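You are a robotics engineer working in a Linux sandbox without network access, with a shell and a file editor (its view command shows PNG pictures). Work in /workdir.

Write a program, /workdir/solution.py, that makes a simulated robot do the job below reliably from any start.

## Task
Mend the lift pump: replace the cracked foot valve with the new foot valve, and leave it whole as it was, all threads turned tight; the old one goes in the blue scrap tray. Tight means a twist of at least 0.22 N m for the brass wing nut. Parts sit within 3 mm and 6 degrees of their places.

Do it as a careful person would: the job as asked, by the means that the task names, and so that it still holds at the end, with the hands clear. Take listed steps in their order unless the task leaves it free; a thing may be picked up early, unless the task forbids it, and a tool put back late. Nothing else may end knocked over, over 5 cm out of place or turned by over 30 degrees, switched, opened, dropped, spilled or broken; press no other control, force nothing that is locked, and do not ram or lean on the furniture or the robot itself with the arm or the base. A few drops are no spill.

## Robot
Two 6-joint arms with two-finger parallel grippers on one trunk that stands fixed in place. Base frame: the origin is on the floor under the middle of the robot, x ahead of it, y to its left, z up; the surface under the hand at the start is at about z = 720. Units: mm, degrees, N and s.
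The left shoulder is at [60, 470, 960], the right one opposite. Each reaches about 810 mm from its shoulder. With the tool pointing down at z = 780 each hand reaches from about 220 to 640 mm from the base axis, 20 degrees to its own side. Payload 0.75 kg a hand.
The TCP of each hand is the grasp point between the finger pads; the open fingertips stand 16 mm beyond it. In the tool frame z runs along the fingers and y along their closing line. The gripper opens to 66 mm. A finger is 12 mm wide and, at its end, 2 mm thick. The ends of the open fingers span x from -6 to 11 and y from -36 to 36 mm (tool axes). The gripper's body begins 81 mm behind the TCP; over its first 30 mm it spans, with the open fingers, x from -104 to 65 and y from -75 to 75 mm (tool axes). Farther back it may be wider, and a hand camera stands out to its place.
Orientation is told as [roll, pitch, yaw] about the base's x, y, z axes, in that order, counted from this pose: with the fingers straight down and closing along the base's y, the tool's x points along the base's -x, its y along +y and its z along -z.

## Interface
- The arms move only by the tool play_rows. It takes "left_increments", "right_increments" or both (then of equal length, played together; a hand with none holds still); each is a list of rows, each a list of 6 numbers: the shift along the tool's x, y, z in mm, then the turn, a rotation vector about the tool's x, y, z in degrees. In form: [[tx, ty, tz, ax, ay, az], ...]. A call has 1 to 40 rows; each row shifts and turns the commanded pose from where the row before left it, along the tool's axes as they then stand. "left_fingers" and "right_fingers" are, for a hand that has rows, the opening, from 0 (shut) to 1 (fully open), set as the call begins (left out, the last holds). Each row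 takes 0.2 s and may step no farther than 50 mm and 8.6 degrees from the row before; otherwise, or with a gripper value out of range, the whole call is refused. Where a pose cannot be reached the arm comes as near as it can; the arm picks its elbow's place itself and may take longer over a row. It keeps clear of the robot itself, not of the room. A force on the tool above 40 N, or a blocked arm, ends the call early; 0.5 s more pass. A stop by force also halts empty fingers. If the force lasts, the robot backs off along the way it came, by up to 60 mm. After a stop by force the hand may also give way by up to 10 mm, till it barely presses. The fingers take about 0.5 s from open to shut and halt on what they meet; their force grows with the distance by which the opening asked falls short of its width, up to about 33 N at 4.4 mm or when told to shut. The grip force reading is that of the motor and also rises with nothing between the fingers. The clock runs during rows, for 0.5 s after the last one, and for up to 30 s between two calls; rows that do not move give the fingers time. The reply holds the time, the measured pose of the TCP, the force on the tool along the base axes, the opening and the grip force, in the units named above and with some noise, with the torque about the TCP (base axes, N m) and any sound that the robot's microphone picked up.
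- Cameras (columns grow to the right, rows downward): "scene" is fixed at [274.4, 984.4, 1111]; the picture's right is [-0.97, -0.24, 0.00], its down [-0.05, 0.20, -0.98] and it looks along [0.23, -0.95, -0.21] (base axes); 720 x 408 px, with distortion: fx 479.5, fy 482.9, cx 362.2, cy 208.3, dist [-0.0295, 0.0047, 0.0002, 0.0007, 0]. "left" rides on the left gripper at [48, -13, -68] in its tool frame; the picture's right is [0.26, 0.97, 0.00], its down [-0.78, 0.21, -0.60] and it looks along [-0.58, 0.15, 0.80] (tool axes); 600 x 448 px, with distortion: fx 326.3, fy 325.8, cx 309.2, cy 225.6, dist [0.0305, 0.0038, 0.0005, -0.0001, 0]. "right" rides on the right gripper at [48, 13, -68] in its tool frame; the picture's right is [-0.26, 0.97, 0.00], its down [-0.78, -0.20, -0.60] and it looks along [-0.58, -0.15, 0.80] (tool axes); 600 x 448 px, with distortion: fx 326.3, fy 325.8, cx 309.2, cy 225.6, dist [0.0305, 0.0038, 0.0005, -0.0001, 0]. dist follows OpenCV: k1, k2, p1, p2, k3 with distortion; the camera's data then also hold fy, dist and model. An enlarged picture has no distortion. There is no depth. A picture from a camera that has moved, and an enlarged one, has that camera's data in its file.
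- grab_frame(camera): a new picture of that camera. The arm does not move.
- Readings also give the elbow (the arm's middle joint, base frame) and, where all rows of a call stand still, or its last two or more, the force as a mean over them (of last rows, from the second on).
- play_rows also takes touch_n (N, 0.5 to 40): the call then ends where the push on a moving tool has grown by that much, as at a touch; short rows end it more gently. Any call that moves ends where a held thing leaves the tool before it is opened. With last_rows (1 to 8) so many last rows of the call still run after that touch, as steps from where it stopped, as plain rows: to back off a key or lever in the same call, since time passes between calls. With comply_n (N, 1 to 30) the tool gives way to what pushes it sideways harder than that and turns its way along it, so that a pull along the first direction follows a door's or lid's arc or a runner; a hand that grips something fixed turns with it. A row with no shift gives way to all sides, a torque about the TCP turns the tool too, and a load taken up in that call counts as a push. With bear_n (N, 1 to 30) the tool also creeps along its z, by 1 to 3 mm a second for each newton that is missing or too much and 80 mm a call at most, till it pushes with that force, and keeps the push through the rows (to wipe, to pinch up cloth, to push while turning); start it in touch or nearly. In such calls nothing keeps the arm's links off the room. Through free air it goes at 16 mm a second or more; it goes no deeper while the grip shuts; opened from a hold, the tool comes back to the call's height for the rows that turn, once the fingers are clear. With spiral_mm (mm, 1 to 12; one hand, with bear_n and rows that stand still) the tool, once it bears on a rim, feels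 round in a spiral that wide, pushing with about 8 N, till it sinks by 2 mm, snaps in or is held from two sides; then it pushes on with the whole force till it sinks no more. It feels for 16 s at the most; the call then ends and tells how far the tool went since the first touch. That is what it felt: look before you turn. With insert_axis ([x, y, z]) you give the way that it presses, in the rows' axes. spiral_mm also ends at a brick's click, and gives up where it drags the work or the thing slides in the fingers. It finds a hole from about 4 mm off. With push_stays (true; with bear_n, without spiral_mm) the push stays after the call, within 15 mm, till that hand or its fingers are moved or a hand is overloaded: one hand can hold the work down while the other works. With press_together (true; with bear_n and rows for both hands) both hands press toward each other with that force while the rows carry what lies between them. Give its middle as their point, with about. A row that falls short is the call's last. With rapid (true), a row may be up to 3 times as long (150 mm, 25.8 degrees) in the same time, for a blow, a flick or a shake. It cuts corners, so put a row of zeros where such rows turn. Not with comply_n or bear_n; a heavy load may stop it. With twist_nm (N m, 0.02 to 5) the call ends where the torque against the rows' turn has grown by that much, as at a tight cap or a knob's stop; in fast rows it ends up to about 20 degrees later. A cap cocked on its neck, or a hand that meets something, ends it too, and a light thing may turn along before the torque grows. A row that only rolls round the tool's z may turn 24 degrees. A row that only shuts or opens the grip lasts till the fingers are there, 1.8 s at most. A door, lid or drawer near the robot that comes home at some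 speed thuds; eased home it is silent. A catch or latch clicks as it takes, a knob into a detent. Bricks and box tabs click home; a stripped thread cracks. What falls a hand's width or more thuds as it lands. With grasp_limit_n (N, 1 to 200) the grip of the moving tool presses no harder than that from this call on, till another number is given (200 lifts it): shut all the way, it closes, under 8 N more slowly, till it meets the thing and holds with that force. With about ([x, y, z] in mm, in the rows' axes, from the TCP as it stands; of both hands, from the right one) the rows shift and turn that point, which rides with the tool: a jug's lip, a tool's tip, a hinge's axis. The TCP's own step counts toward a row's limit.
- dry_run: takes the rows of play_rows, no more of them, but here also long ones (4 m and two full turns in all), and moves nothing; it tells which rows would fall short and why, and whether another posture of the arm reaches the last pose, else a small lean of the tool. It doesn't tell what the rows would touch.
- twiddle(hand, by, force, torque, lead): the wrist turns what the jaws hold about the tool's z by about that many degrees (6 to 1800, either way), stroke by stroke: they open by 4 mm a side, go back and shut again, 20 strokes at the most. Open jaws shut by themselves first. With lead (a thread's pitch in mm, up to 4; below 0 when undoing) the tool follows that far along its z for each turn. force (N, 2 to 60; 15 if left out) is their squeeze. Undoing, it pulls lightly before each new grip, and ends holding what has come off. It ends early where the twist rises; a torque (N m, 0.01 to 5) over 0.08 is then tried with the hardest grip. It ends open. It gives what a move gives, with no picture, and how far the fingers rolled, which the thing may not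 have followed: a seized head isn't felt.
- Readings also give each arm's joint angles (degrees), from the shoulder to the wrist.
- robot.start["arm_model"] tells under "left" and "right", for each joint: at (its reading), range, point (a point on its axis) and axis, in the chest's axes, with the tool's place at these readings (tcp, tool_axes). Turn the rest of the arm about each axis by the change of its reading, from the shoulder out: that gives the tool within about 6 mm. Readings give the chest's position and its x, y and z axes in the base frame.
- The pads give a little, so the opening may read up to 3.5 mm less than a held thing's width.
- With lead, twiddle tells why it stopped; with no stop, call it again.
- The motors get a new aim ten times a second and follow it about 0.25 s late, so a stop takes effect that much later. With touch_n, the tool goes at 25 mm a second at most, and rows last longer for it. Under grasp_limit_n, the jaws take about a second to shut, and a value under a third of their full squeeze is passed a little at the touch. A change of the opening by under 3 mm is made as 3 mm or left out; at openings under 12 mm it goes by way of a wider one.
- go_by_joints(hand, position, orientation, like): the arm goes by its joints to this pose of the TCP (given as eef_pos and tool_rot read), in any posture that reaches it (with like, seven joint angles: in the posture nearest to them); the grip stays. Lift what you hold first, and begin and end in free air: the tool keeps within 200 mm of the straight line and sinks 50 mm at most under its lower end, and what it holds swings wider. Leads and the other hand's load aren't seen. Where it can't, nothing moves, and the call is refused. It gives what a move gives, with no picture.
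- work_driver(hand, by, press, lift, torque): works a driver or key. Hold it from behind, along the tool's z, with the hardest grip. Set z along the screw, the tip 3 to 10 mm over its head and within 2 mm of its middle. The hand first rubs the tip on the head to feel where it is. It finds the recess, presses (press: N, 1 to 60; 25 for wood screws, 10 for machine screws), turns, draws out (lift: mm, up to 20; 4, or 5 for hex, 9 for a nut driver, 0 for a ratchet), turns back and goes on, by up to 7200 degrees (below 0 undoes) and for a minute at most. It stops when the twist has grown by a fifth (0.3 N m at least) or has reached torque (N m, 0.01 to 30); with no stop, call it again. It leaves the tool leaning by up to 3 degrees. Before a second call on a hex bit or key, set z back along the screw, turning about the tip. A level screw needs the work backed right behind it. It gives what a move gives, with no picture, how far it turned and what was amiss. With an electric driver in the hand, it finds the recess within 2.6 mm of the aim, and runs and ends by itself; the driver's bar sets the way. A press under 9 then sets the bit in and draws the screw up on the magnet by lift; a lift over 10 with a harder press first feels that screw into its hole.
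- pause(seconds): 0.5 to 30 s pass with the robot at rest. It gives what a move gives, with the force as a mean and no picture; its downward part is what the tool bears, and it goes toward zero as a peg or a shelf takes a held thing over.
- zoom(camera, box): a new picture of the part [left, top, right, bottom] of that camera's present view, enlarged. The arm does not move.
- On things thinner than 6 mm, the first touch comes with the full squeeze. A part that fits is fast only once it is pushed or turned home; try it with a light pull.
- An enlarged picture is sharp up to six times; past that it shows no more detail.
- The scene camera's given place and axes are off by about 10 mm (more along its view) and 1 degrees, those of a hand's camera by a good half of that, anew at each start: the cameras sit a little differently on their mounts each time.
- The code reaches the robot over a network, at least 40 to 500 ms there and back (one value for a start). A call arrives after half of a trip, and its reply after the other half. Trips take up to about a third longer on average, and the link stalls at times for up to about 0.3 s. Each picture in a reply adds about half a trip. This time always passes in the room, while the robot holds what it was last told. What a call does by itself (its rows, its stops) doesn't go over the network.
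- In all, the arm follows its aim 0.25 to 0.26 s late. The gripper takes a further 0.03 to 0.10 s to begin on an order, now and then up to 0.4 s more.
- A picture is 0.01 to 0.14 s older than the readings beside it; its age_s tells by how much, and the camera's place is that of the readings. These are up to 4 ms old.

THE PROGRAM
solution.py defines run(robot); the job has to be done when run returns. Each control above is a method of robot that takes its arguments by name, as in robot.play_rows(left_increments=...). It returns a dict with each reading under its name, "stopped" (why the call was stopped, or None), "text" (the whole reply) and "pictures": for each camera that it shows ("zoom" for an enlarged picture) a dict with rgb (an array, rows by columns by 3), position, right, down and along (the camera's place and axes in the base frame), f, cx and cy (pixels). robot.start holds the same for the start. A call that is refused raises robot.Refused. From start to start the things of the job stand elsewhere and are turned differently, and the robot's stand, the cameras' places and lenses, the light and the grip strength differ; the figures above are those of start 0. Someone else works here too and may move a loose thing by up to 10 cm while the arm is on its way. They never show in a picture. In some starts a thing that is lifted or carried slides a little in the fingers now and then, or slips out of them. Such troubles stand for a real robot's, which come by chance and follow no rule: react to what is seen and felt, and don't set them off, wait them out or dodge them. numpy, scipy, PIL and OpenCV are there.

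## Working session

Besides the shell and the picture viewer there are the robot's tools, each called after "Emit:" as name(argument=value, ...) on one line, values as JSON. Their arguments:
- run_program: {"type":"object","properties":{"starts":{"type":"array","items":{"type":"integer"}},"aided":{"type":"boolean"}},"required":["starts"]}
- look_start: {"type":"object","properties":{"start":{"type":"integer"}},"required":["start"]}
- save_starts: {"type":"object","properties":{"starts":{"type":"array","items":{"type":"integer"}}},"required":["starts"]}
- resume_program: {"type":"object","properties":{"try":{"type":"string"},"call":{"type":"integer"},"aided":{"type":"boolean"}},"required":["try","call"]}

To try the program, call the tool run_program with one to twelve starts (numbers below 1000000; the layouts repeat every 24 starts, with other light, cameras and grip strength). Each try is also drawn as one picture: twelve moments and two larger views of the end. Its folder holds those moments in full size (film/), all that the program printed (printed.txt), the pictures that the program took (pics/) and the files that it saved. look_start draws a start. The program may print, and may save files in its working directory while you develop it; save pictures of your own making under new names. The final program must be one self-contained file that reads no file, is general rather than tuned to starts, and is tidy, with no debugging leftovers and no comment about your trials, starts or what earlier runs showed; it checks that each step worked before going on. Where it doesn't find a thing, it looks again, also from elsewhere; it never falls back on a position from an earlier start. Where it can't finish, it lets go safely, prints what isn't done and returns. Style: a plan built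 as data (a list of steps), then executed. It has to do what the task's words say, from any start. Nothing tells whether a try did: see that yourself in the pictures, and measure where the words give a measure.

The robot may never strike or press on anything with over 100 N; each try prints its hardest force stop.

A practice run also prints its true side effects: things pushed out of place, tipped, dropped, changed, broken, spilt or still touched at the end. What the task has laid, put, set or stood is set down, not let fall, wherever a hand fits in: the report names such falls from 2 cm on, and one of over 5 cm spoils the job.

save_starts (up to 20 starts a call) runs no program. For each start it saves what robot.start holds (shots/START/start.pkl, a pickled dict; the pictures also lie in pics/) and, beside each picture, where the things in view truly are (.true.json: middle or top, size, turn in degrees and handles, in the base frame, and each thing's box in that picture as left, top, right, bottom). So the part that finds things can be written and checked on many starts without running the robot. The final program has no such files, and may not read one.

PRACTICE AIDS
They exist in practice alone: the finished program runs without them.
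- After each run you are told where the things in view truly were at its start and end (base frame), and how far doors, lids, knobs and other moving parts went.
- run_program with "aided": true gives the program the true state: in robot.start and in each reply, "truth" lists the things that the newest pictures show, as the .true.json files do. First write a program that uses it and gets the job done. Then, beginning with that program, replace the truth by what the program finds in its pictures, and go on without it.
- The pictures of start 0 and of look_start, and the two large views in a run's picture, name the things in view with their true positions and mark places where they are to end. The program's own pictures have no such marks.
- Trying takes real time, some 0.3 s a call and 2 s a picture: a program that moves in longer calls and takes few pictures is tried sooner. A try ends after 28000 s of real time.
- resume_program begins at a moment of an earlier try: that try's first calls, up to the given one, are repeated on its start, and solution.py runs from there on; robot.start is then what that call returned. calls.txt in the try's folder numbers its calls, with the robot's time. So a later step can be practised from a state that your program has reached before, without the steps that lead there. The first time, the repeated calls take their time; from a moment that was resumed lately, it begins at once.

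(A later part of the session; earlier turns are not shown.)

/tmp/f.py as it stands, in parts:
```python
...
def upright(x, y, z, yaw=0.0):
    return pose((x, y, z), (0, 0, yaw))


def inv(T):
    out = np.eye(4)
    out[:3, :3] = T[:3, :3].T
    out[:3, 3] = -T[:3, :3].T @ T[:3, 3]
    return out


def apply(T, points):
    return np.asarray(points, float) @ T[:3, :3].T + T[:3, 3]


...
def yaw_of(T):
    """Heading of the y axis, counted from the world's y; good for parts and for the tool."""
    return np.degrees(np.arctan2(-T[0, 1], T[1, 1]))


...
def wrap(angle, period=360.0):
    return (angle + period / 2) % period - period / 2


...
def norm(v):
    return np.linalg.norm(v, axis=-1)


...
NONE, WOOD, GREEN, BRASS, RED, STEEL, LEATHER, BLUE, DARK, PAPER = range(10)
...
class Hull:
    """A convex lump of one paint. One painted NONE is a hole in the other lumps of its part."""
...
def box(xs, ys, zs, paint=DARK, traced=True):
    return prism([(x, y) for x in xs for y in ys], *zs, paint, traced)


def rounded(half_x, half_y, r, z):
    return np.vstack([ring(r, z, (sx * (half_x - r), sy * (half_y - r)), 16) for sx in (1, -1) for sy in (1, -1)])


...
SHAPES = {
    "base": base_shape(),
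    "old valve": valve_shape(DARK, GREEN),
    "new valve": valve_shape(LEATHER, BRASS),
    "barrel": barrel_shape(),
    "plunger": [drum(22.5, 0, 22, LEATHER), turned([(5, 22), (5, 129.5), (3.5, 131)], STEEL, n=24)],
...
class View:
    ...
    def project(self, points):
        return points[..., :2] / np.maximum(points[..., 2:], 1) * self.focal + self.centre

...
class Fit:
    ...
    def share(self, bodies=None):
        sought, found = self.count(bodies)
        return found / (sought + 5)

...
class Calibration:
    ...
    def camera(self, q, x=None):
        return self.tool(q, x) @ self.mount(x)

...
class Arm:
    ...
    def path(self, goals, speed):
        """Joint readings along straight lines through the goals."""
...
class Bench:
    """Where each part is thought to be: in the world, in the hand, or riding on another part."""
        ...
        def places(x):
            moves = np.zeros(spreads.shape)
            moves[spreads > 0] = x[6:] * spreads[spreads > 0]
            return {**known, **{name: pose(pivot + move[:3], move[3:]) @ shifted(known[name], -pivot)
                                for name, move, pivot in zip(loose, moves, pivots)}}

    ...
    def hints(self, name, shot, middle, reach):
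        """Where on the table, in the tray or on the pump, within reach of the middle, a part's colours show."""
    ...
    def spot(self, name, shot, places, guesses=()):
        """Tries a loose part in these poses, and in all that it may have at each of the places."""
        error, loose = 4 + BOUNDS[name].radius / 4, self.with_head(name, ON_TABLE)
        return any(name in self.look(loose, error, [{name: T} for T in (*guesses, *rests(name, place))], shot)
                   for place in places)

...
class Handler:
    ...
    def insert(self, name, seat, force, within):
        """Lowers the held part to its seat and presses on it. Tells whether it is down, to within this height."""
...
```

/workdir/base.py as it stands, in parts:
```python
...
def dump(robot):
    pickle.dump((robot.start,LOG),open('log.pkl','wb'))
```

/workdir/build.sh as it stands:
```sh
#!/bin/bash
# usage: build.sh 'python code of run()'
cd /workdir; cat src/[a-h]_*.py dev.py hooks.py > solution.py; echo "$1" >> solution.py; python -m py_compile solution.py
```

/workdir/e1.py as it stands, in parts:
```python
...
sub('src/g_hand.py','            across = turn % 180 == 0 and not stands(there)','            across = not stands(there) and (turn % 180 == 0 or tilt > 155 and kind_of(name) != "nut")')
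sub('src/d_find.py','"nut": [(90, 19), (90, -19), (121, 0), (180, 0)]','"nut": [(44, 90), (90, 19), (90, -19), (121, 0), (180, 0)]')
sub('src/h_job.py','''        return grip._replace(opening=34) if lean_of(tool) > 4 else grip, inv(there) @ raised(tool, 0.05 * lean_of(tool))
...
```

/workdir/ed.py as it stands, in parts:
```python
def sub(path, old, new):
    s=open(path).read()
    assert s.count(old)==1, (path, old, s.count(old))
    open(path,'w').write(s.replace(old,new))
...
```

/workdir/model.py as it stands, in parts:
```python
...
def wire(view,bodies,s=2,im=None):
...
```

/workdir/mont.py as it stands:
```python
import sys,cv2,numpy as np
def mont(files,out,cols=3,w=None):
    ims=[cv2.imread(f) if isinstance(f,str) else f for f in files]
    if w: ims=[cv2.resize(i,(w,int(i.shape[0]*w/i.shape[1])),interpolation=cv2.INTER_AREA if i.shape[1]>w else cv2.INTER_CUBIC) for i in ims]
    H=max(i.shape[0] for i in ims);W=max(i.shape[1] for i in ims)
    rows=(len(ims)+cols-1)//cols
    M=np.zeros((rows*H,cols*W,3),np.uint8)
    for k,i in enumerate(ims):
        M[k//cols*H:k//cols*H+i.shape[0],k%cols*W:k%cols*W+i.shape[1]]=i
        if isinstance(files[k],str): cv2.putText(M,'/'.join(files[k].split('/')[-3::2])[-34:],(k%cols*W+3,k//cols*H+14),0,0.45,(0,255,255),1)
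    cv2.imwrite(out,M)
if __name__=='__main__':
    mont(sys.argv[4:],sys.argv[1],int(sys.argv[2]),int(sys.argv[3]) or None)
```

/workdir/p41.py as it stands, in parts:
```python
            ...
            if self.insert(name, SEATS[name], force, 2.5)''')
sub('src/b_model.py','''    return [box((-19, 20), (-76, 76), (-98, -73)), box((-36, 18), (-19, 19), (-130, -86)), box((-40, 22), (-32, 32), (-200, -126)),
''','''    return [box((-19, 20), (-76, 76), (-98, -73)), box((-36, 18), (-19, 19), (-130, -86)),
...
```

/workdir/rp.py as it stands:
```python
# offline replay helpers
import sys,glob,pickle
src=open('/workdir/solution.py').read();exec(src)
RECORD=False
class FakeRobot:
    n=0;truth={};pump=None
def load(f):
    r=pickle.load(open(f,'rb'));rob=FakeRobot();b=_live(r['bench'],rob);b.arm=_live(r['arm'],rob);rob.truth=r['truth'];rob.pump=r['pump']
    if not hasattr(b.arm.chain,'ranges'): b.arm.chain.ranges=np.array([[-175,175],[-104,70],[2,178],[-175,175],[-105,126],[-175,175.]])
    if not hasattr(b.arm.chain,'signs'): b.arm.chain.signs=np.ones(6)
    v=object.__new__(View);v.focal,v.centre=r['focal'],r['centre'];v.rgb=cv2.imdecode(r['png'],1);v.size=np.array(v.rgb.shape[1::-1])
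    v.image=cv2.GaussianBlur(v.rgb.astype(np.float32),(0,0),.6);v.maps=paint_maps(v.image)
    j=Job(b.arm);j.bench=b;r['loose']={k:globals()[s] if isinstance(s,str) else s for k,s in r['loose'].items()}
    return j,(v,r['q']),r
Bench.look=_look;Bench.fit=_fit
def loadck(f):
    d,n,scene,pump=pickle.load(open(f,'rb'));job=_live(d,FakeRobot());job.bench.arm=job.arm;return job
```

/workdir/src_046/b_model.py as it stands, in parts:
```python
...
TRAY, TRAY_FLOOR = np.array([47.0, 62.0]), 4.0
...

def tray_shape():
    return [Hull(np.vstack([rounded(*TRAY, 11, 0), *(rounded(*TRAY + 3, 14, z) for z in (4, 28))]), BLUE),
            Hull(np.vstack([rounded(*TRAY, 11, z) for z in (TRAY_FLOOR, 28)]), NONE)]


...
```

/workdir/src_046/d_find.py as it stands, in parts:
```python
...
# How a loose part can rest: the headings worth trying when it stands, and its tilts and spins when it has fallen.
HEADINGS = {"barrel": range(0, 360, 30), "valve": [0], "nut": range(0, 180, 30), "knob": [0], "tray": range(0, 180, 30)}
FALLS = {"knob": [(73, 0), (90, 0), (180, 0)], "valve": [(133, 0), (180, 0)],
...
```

View /workdir/v/tray.png

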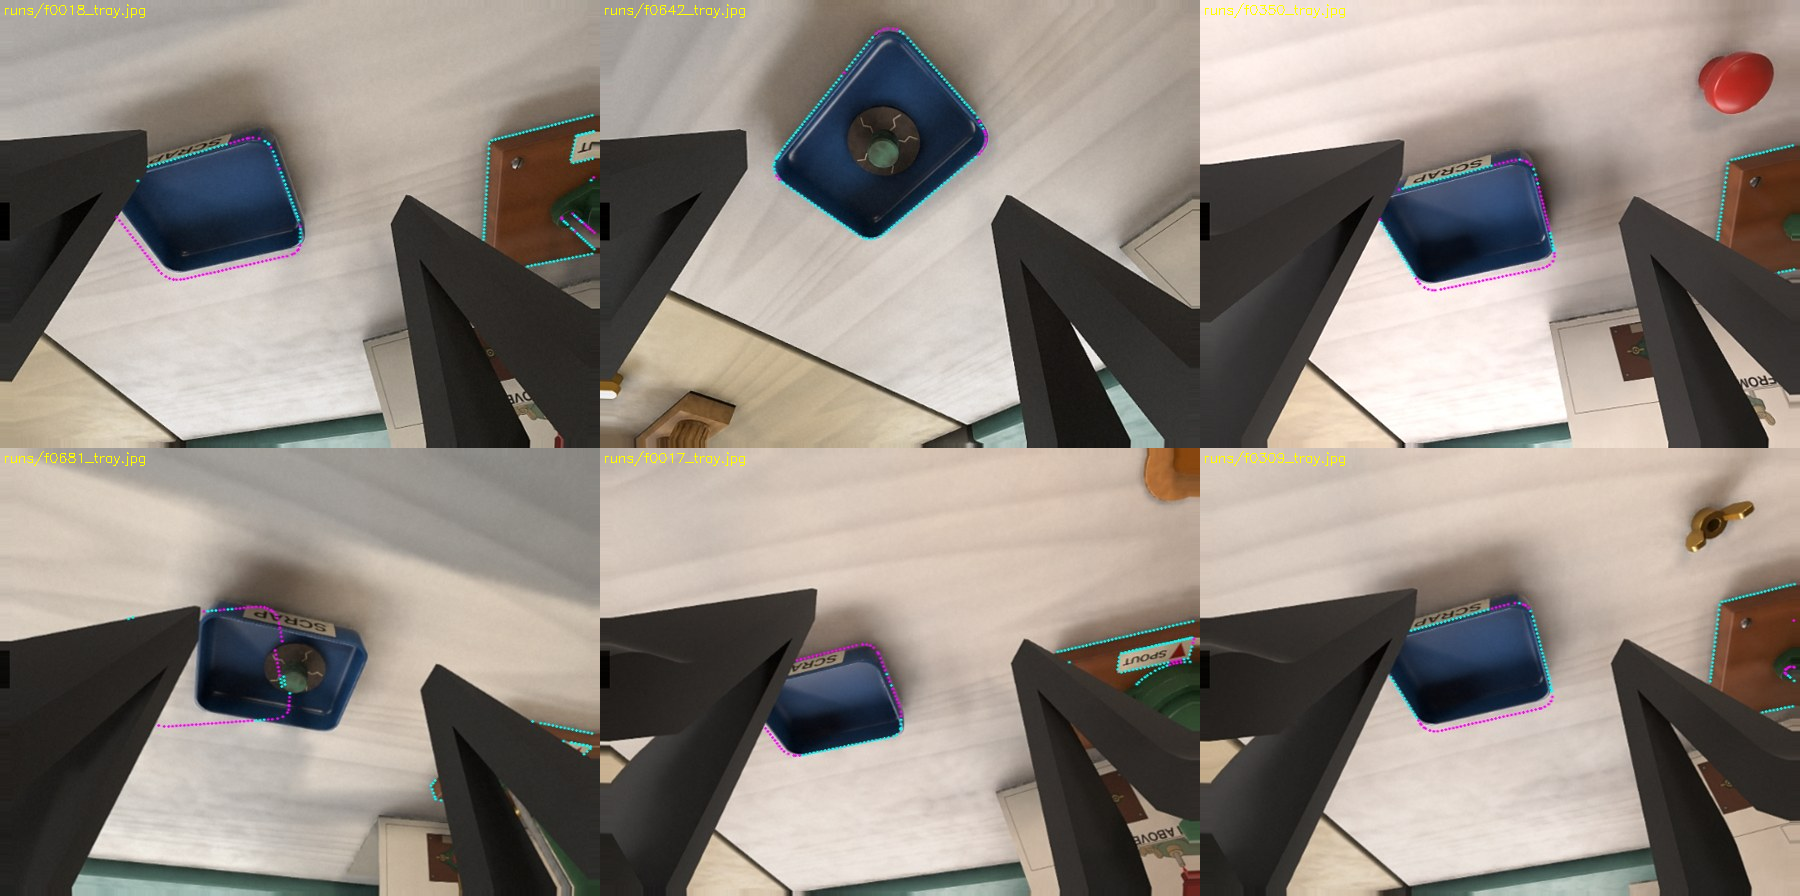

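```bash
cd /workdir && cat > w5.py <<'EOF'
import sys; sys.path.insert(0,'/workdir')
from rp import *
import rp
fs=[]
for f in sorted(glob.glob('runs/04[67]_*/look*.pkl')):
    r=pickle.load(open(f,'rb'))
    if list(r['loose'])[:1]==['tray']: fs.append(f)
pickle.dump(fs,open('/tmp/trays.pkl','wb'));print(len(fs))
ims=[]
for f in [g for g in fs if any(k in g for k in('046_start67/look0018','046_start75/look0681','047_start87/look0017','046_start70/look0350','046_start67/look0642','046_start75/look0683'))]:
    if ims and f.rsplit('_',1)[0]==last: continue
    last=f.rsplit('_',1)[0]
    j,shot,r=load(f);cam=j.arm.calibration.camera(shot[1]);t=r['truth']['blue scrap tray'][0]
    p=apply(inv(r['pump']),t['centre']);T=upright(p[0],p[1],0,t['yaw']+90-yaw_of(r['pump']))
    im=wire(shot[0],[(SHAPES['tray'],inv(cam)@T)],3);c=(shot[0].project(apply(inv(cam)@T,(0,0,14)))*3).astype(int)
    im=cv2.copyMakeBorder(im,400,400,400,400,0);ims.append(im[c[1]+400-290:c[1]+400+290,c[0]+400-330:c[0]+400+330])
cv2.imwrite('v/tray.png',np.vstack([np.hstack(ims[:3]),np.hstack(ims[3:6])]))
EOF
python w5.py
```

```text
109
```

View /workdir/v/tray.png

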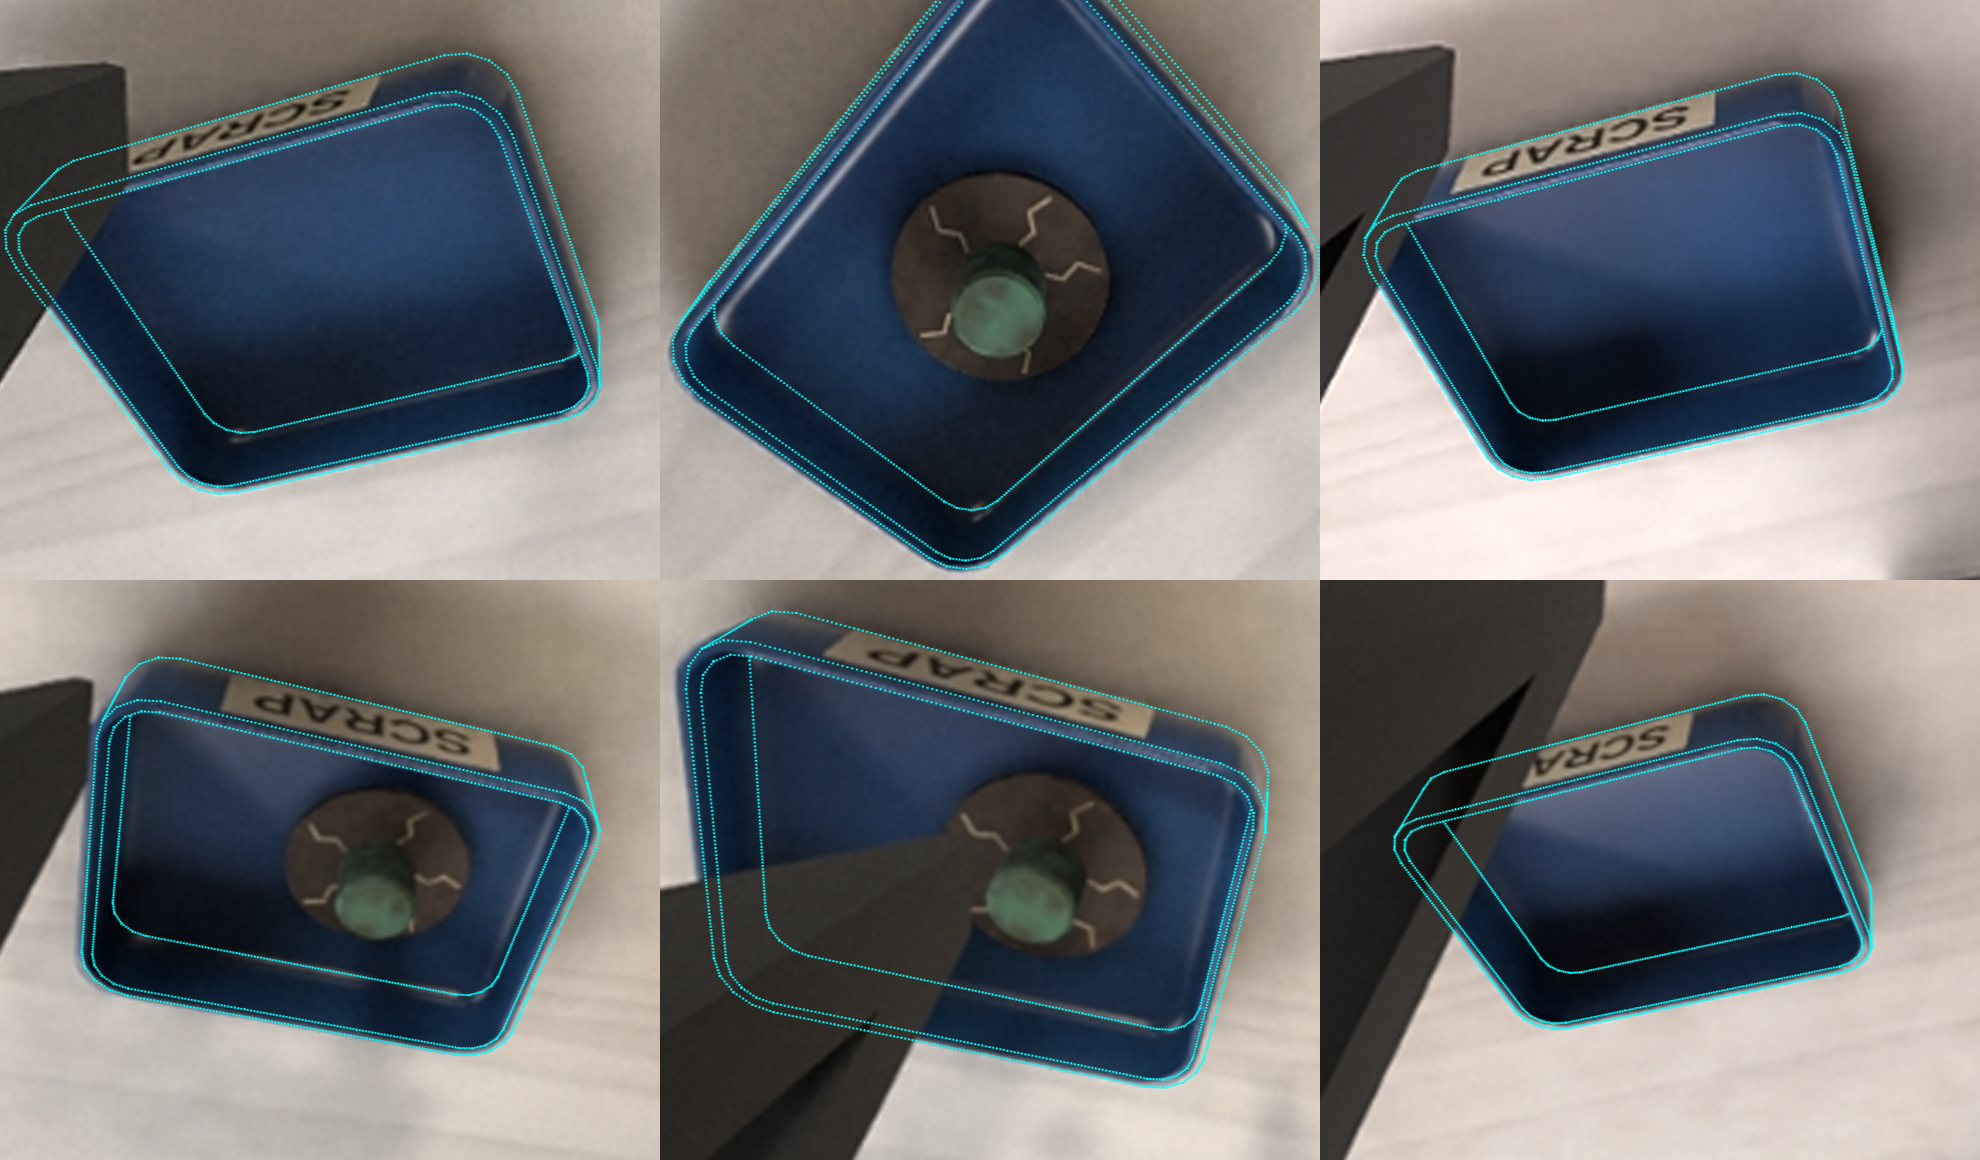

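```bash
cd /workdir && python - <<'EOF'
from ed import *
sub('src/b_model.py','''def tray_shape():
    return [Hull(np.vstack([rounded(*TRAY, 11, 0), *(rounded(*TRAY + 3, 14, z) for z in (4, 28))]), BLUE),
            Hull(np.vstack([rounded(*TRAY, 11, z) for z in (TRAY_FLOOR, 28)]), NONE)]''','''def tray_shape():
    label = box((-50.2, -49), (-36, 36), (2, 25), PAPER)
    return [Hull(np.vstack([rounded(*TRAY, 11, 0), *(rounded(*TRAY + 3, 14, z) for z in (4, 28))]), BLUE),
            Hull(np.vstack([rounded(*TRAY, 11, z) for z in (TRAY_FLOOR, 28)]), NONE), label]''')
sub('src/d_find.py','"tray": range(0, 180, 30)}','"tray": range(0, 360, 30)}')
EOF
./mk.sh; cat > w6.py <<'EOF'
import sys; sys.path.insert(0,'/workdir')
from rp import *
import rp
fs=pickle.load(open('/tmp/trays.pkl','rb'));last=None;out=[]
for f in fs:
    if f.rsplit('_',1)[0]==last: continue
    last=f.rsplit('_',1)[0]
    j,shot,r=load(f);b=j.bench;t=r['truth'].get('blue scrap tray')
    if not t: continue
    t=t[0];p=apply(inv(r['pump']),t['centre']);yaw=t['yaw']+90-yaw_of(r['pump'])
    fits=[];F=Bench.fit
    def fit(*a,**k): fits.append(F(*a,**k));return fits[-1]
    Bench.fit=fit
    ok=b.spot('tray',shot,b.hints('tray',shot,p[:2],330));Bench.fit=F
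    T=b.places.get('tray',np.eye(4));sh=max(x.share([0]) for x in fits if x.names[0]=='tray')
    out.append((sh,ok,norm(T[:2,3]-p[:2]),abs(wrap(yaw_of(T)-yaw,180))))
    if sh<.62 or out[-1][2]>3: print(f,np.round(out[-1],2))
print(np.percentile(np.array(out,float),[0,5,25,50,95,100],axis=0))
EOF
python w6.py
```

```text
runs/046_start67/look0018_6.pkl [0.78 1.   3.71 0.46]
runs/046_start67/look0020_7.pkl [0.59 1.   8.02 0.03]
runs/046_start67/look0642_128.pkl [0.84 1.   3.6  0.06]
runs/046_start69/look0018_6.pkl [0.71 1.   4.18 0.7 ]
runs/046_start69/look0442_69.pkl [0.8  1.   3.6  0.29]
runs/046_start69/look0453_73.pkl [ 0.91  1.   17.99  0.29]
runs/046_start70/look0017_6.pkl [0.6  1.   1.18 0.48]
runs/046_start70/look0352_53.pkl [0.6  1.   1.3  0.52]
runs/046_start73/look0017_6.pkl [0.71 1.   3.83 0.22]
runs/046_start73/look0704_130.pkl [0.77 1.   6.58 0.03]
runs/046_start74/look0338_56.pkl [0.9  1.   4.09 0.02]
runs/046_start77/look0017_6.pkl [0.68 1.   5.93 0.09]
runs/046_start78/look0017_6.pkl [0.81 1.   4.53 0.  ]
runs/046_start78/look0699_126.pkl [0.87 1.   3.02 0.6 ]
runs/046_start80/look0017_6.pkl [0.74 1.   3.49 0.46]
runs/046_start80/look0312_56.pkl [0.92 1.   6.19 0.01]
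runs/047_start81/look0017_6.pkl [0.83 1.   3.79 0.28]
runs/047_start81/look0646_127.pkl [0.85 1.   3.46 0.29]
runs/047_start82/look0017_6.pkl [0.84 1.   4.18 0.31]
runs/047_start82/look0304_57.pkl [ 0.5   1.   17.76  0.37]
runs/047_start83/look0017_6.pkl [0.82 1.   4.32 0.4 ]
runs/047_start83/look0755_131.pkl [0.88 1.   3.41 0.19]
runs/047_start84/look0313_52.pkl [0.85 1.   3.53 0.37]
runs/047_start85/look0017_6.pkl [0.84 1.   4.88 0.23]
runs/047_start85/look0669_129.pkl [0.58 1.   2.37 0.16]
runs/047_start86/look0017_6.pkl [0.71 1.   4.07 0.38]
runs/047_start87/look0017_6.pkl [0.58 1.   2.01 0.67]
runs/047_start87/look0321_57.pkl [0.88 1.   3.36 0.03]
runs/047_start88/look0283_56.pkl [ 0.63  1.   22.65 89.9 ]
runs/047_start89/look0018_6.pkl [0.61 1.   1.66 0.48]
runs/047_start89/look0816_124.pkl [0.8  1.   3.09 0.21]
runs/047_start90/look0344_57.pkl [ 0.81  1.   21.98  0.05]
runs/047_start90/look0346_58.pkl [ 0.71  1.   36.    0.13]
runs/047_start91/look0017_6.pkl [0.85 1.   3.89 0.42]
runs/047_start91/look0289_56.pkl [0.37 0.   1.84 0.81]
[[ 0.37  0.    0.61  0.  ]
 [ 0.6   1.    1.18  0.02]
 [ 0.71  1.    1.65  0.1 ]
 [ 0.81  1.    2.25  0.36]
 [ 0.93  1.    7.73  0.75]
 [ 0.95  1.   36.   89.9 ]]
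```

```bash
cd /workdir && sed -e "s/ok=b.spot('tray',shot,b.hints('tray',shot,p\[:2\],330))/ok=j.sight('tray',shot)/" -e "s/    if not t: continue/    if not t or not j.held: continue/" -e "s/if sh<.62 or out\[-1\]\[2\]>3: print/cv2.imwrite('v\/t_'+f.split('\/')[1]+'.jpg',draw(max([x for x in fits if x.names[0]=='tray'],key=lambda x:x.merit([0]))));print/" w6.py > w7.py; python w7.py; python mont.py v/tray.png 3 500 v/t_046_start69.jpg v/t_047_start82.jpg v/t_047_start88.jpg v/t_047_start90.jpg v/t_047_start91.jpg v/t_046_start271.jpg
```

```text
runs/046_start271/look0507_81.pkl [0.89 1.   1.65 0.12]
runs/046_start67/look0299_57.pkl [0.93 1.   1.27 0.14]
runs/046_start69/look0453_73.pkl [0.92 1.   2.57 0.16]
runs/046_start70/look0373_57.pkl [0.93 1.   1.51 0.19]
runs/046_start72/look0345_61.pkl [0.95 1.   2.02 0.14]
runs/046_start73/look0317_56.pkl [0.91 1.   1.32 0.02]
runs/046_start74/look0338_56.pkl [0.91 1.   3.64 0.11]
runs/046_start75/look0339_56.pkl [0.84 1.   1.42 0.03]
runs/046_start76/look0357_57.pkl [0.93 1.   1.44 0.1 ]
runs/046_start77/look0313_56.pkl [0.95 1.   1.51 0.12]
runs/046_start78/look0336_56.pkl [0.83 1.   1.48 0.04]
runs/046_start80/look0312_56.pkl [0.93 1.   2.17 0.  ]
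runs/047_start295/look0475_79.pkl [0.91 1.   1.97 0.02]
runs/047_start81/look0298_56.pkl [0.94 1.   1.09 0.09]
runs/047_start82/look0304_57.pkl [0.92 1.   1.32 0.16]
runs/047_start83/look0350_56.pkl [0.9  1.   1.47 0.13]
runs/047_start84/look0324_56.pkl [0.92 1.   3.89 0.04]
runs/047_start85/look0288_56.pkl [0.92 1.   1.52 0.2 ]
runs/047_start86/look0291_56.pkl [0.89 1.   2.09 0.08]
runs/047_start87/look0321_57.pkl [0.9  1.   2.9  0.11]
runs/047_start88/look0283_56.pkl [0.83 1.   1.5  0.08]
runs/047_start89/look0405_56.pkl [0.91 1.   2.08 0.1 ]
runs/047_start90/look0344_57.pkl [ 0.56  1.   21.32 89.97]
runs/047_start90/look0346_58.pkl [0.9  1.   2.54 0.  ]
runs/047_start90/look0348_59.pkl [0.94 1.   5.04 0.12]
runs/047_start91/look0289_56.pkl [0.93 1.   1.17 0.19]
[[ 0.56  1.    1.09  0.  ]
 [ 0.83  1.    1.19  0.01]
 [ 0.9   1.    1.45  0.05]
 [ 0.91  1.    1.58  0.11]
 [ 0.94  1.    4.75  0.2 ]
 [ 0.95  1.   21.32 89.97]]
```

View /workdir/v/tray.png

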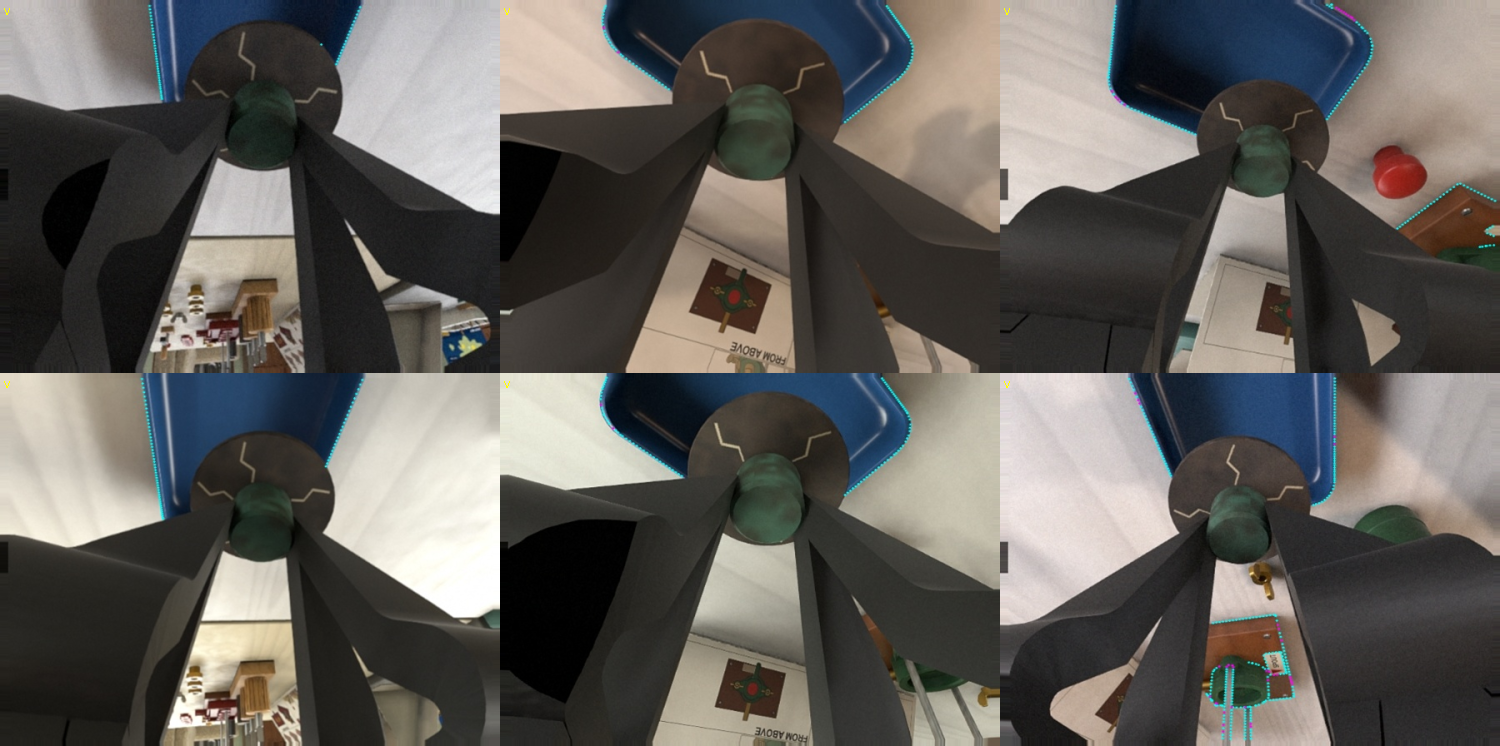

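```bash
cd /workdir && cat mk.sh && cat plan.py && wc -l src/*.py && diff -r src src_046
```

```text
#!/bin/bash
cd /workdir; ./build.sh "$(cat scen.py)
$(cat plan.py)"
def run(robot):
    dev_run(robot)
  191 src/a_geom.py
  109 src/b_model.py
  170 src/c_view.py
  110 src/d_find.py
  331 src/e_arm.py
  191 src/f_bench.py
  441 src/g_hand.py
  453 src/h_job.py
 1996 total
diff -r src/b_model.py src_046/b_model.py
54d53
<     label = box((-50.2, -49), (-36, 36), (2, 25), PAPER)
56c55
<             Hull(np.vstack([rounded(*TRAY, 11, z) for z in (TRAY_FLOOR, 28)]), NONE), label]
---
>             Hull(np.vstack([rounded(*TRAY, 11, z) for z in (TRAY_FLOOR, 28)]), NONE)]
diff -r src/d_find.py src_046/d_find.py
23c23
< HEADINGS = {"barrel": range(0, 360, 30), "valve": [0], "nut": range(0, 180, 30), "knob": [0], "tray": range(0, 360, 30)}
---
> HEADINGS = {"barrel": range(0, 360, 30), "valve": [0], "nut": range(0, 180, 30), "knob": [0], "tray": range(0, 180, 30)}
```

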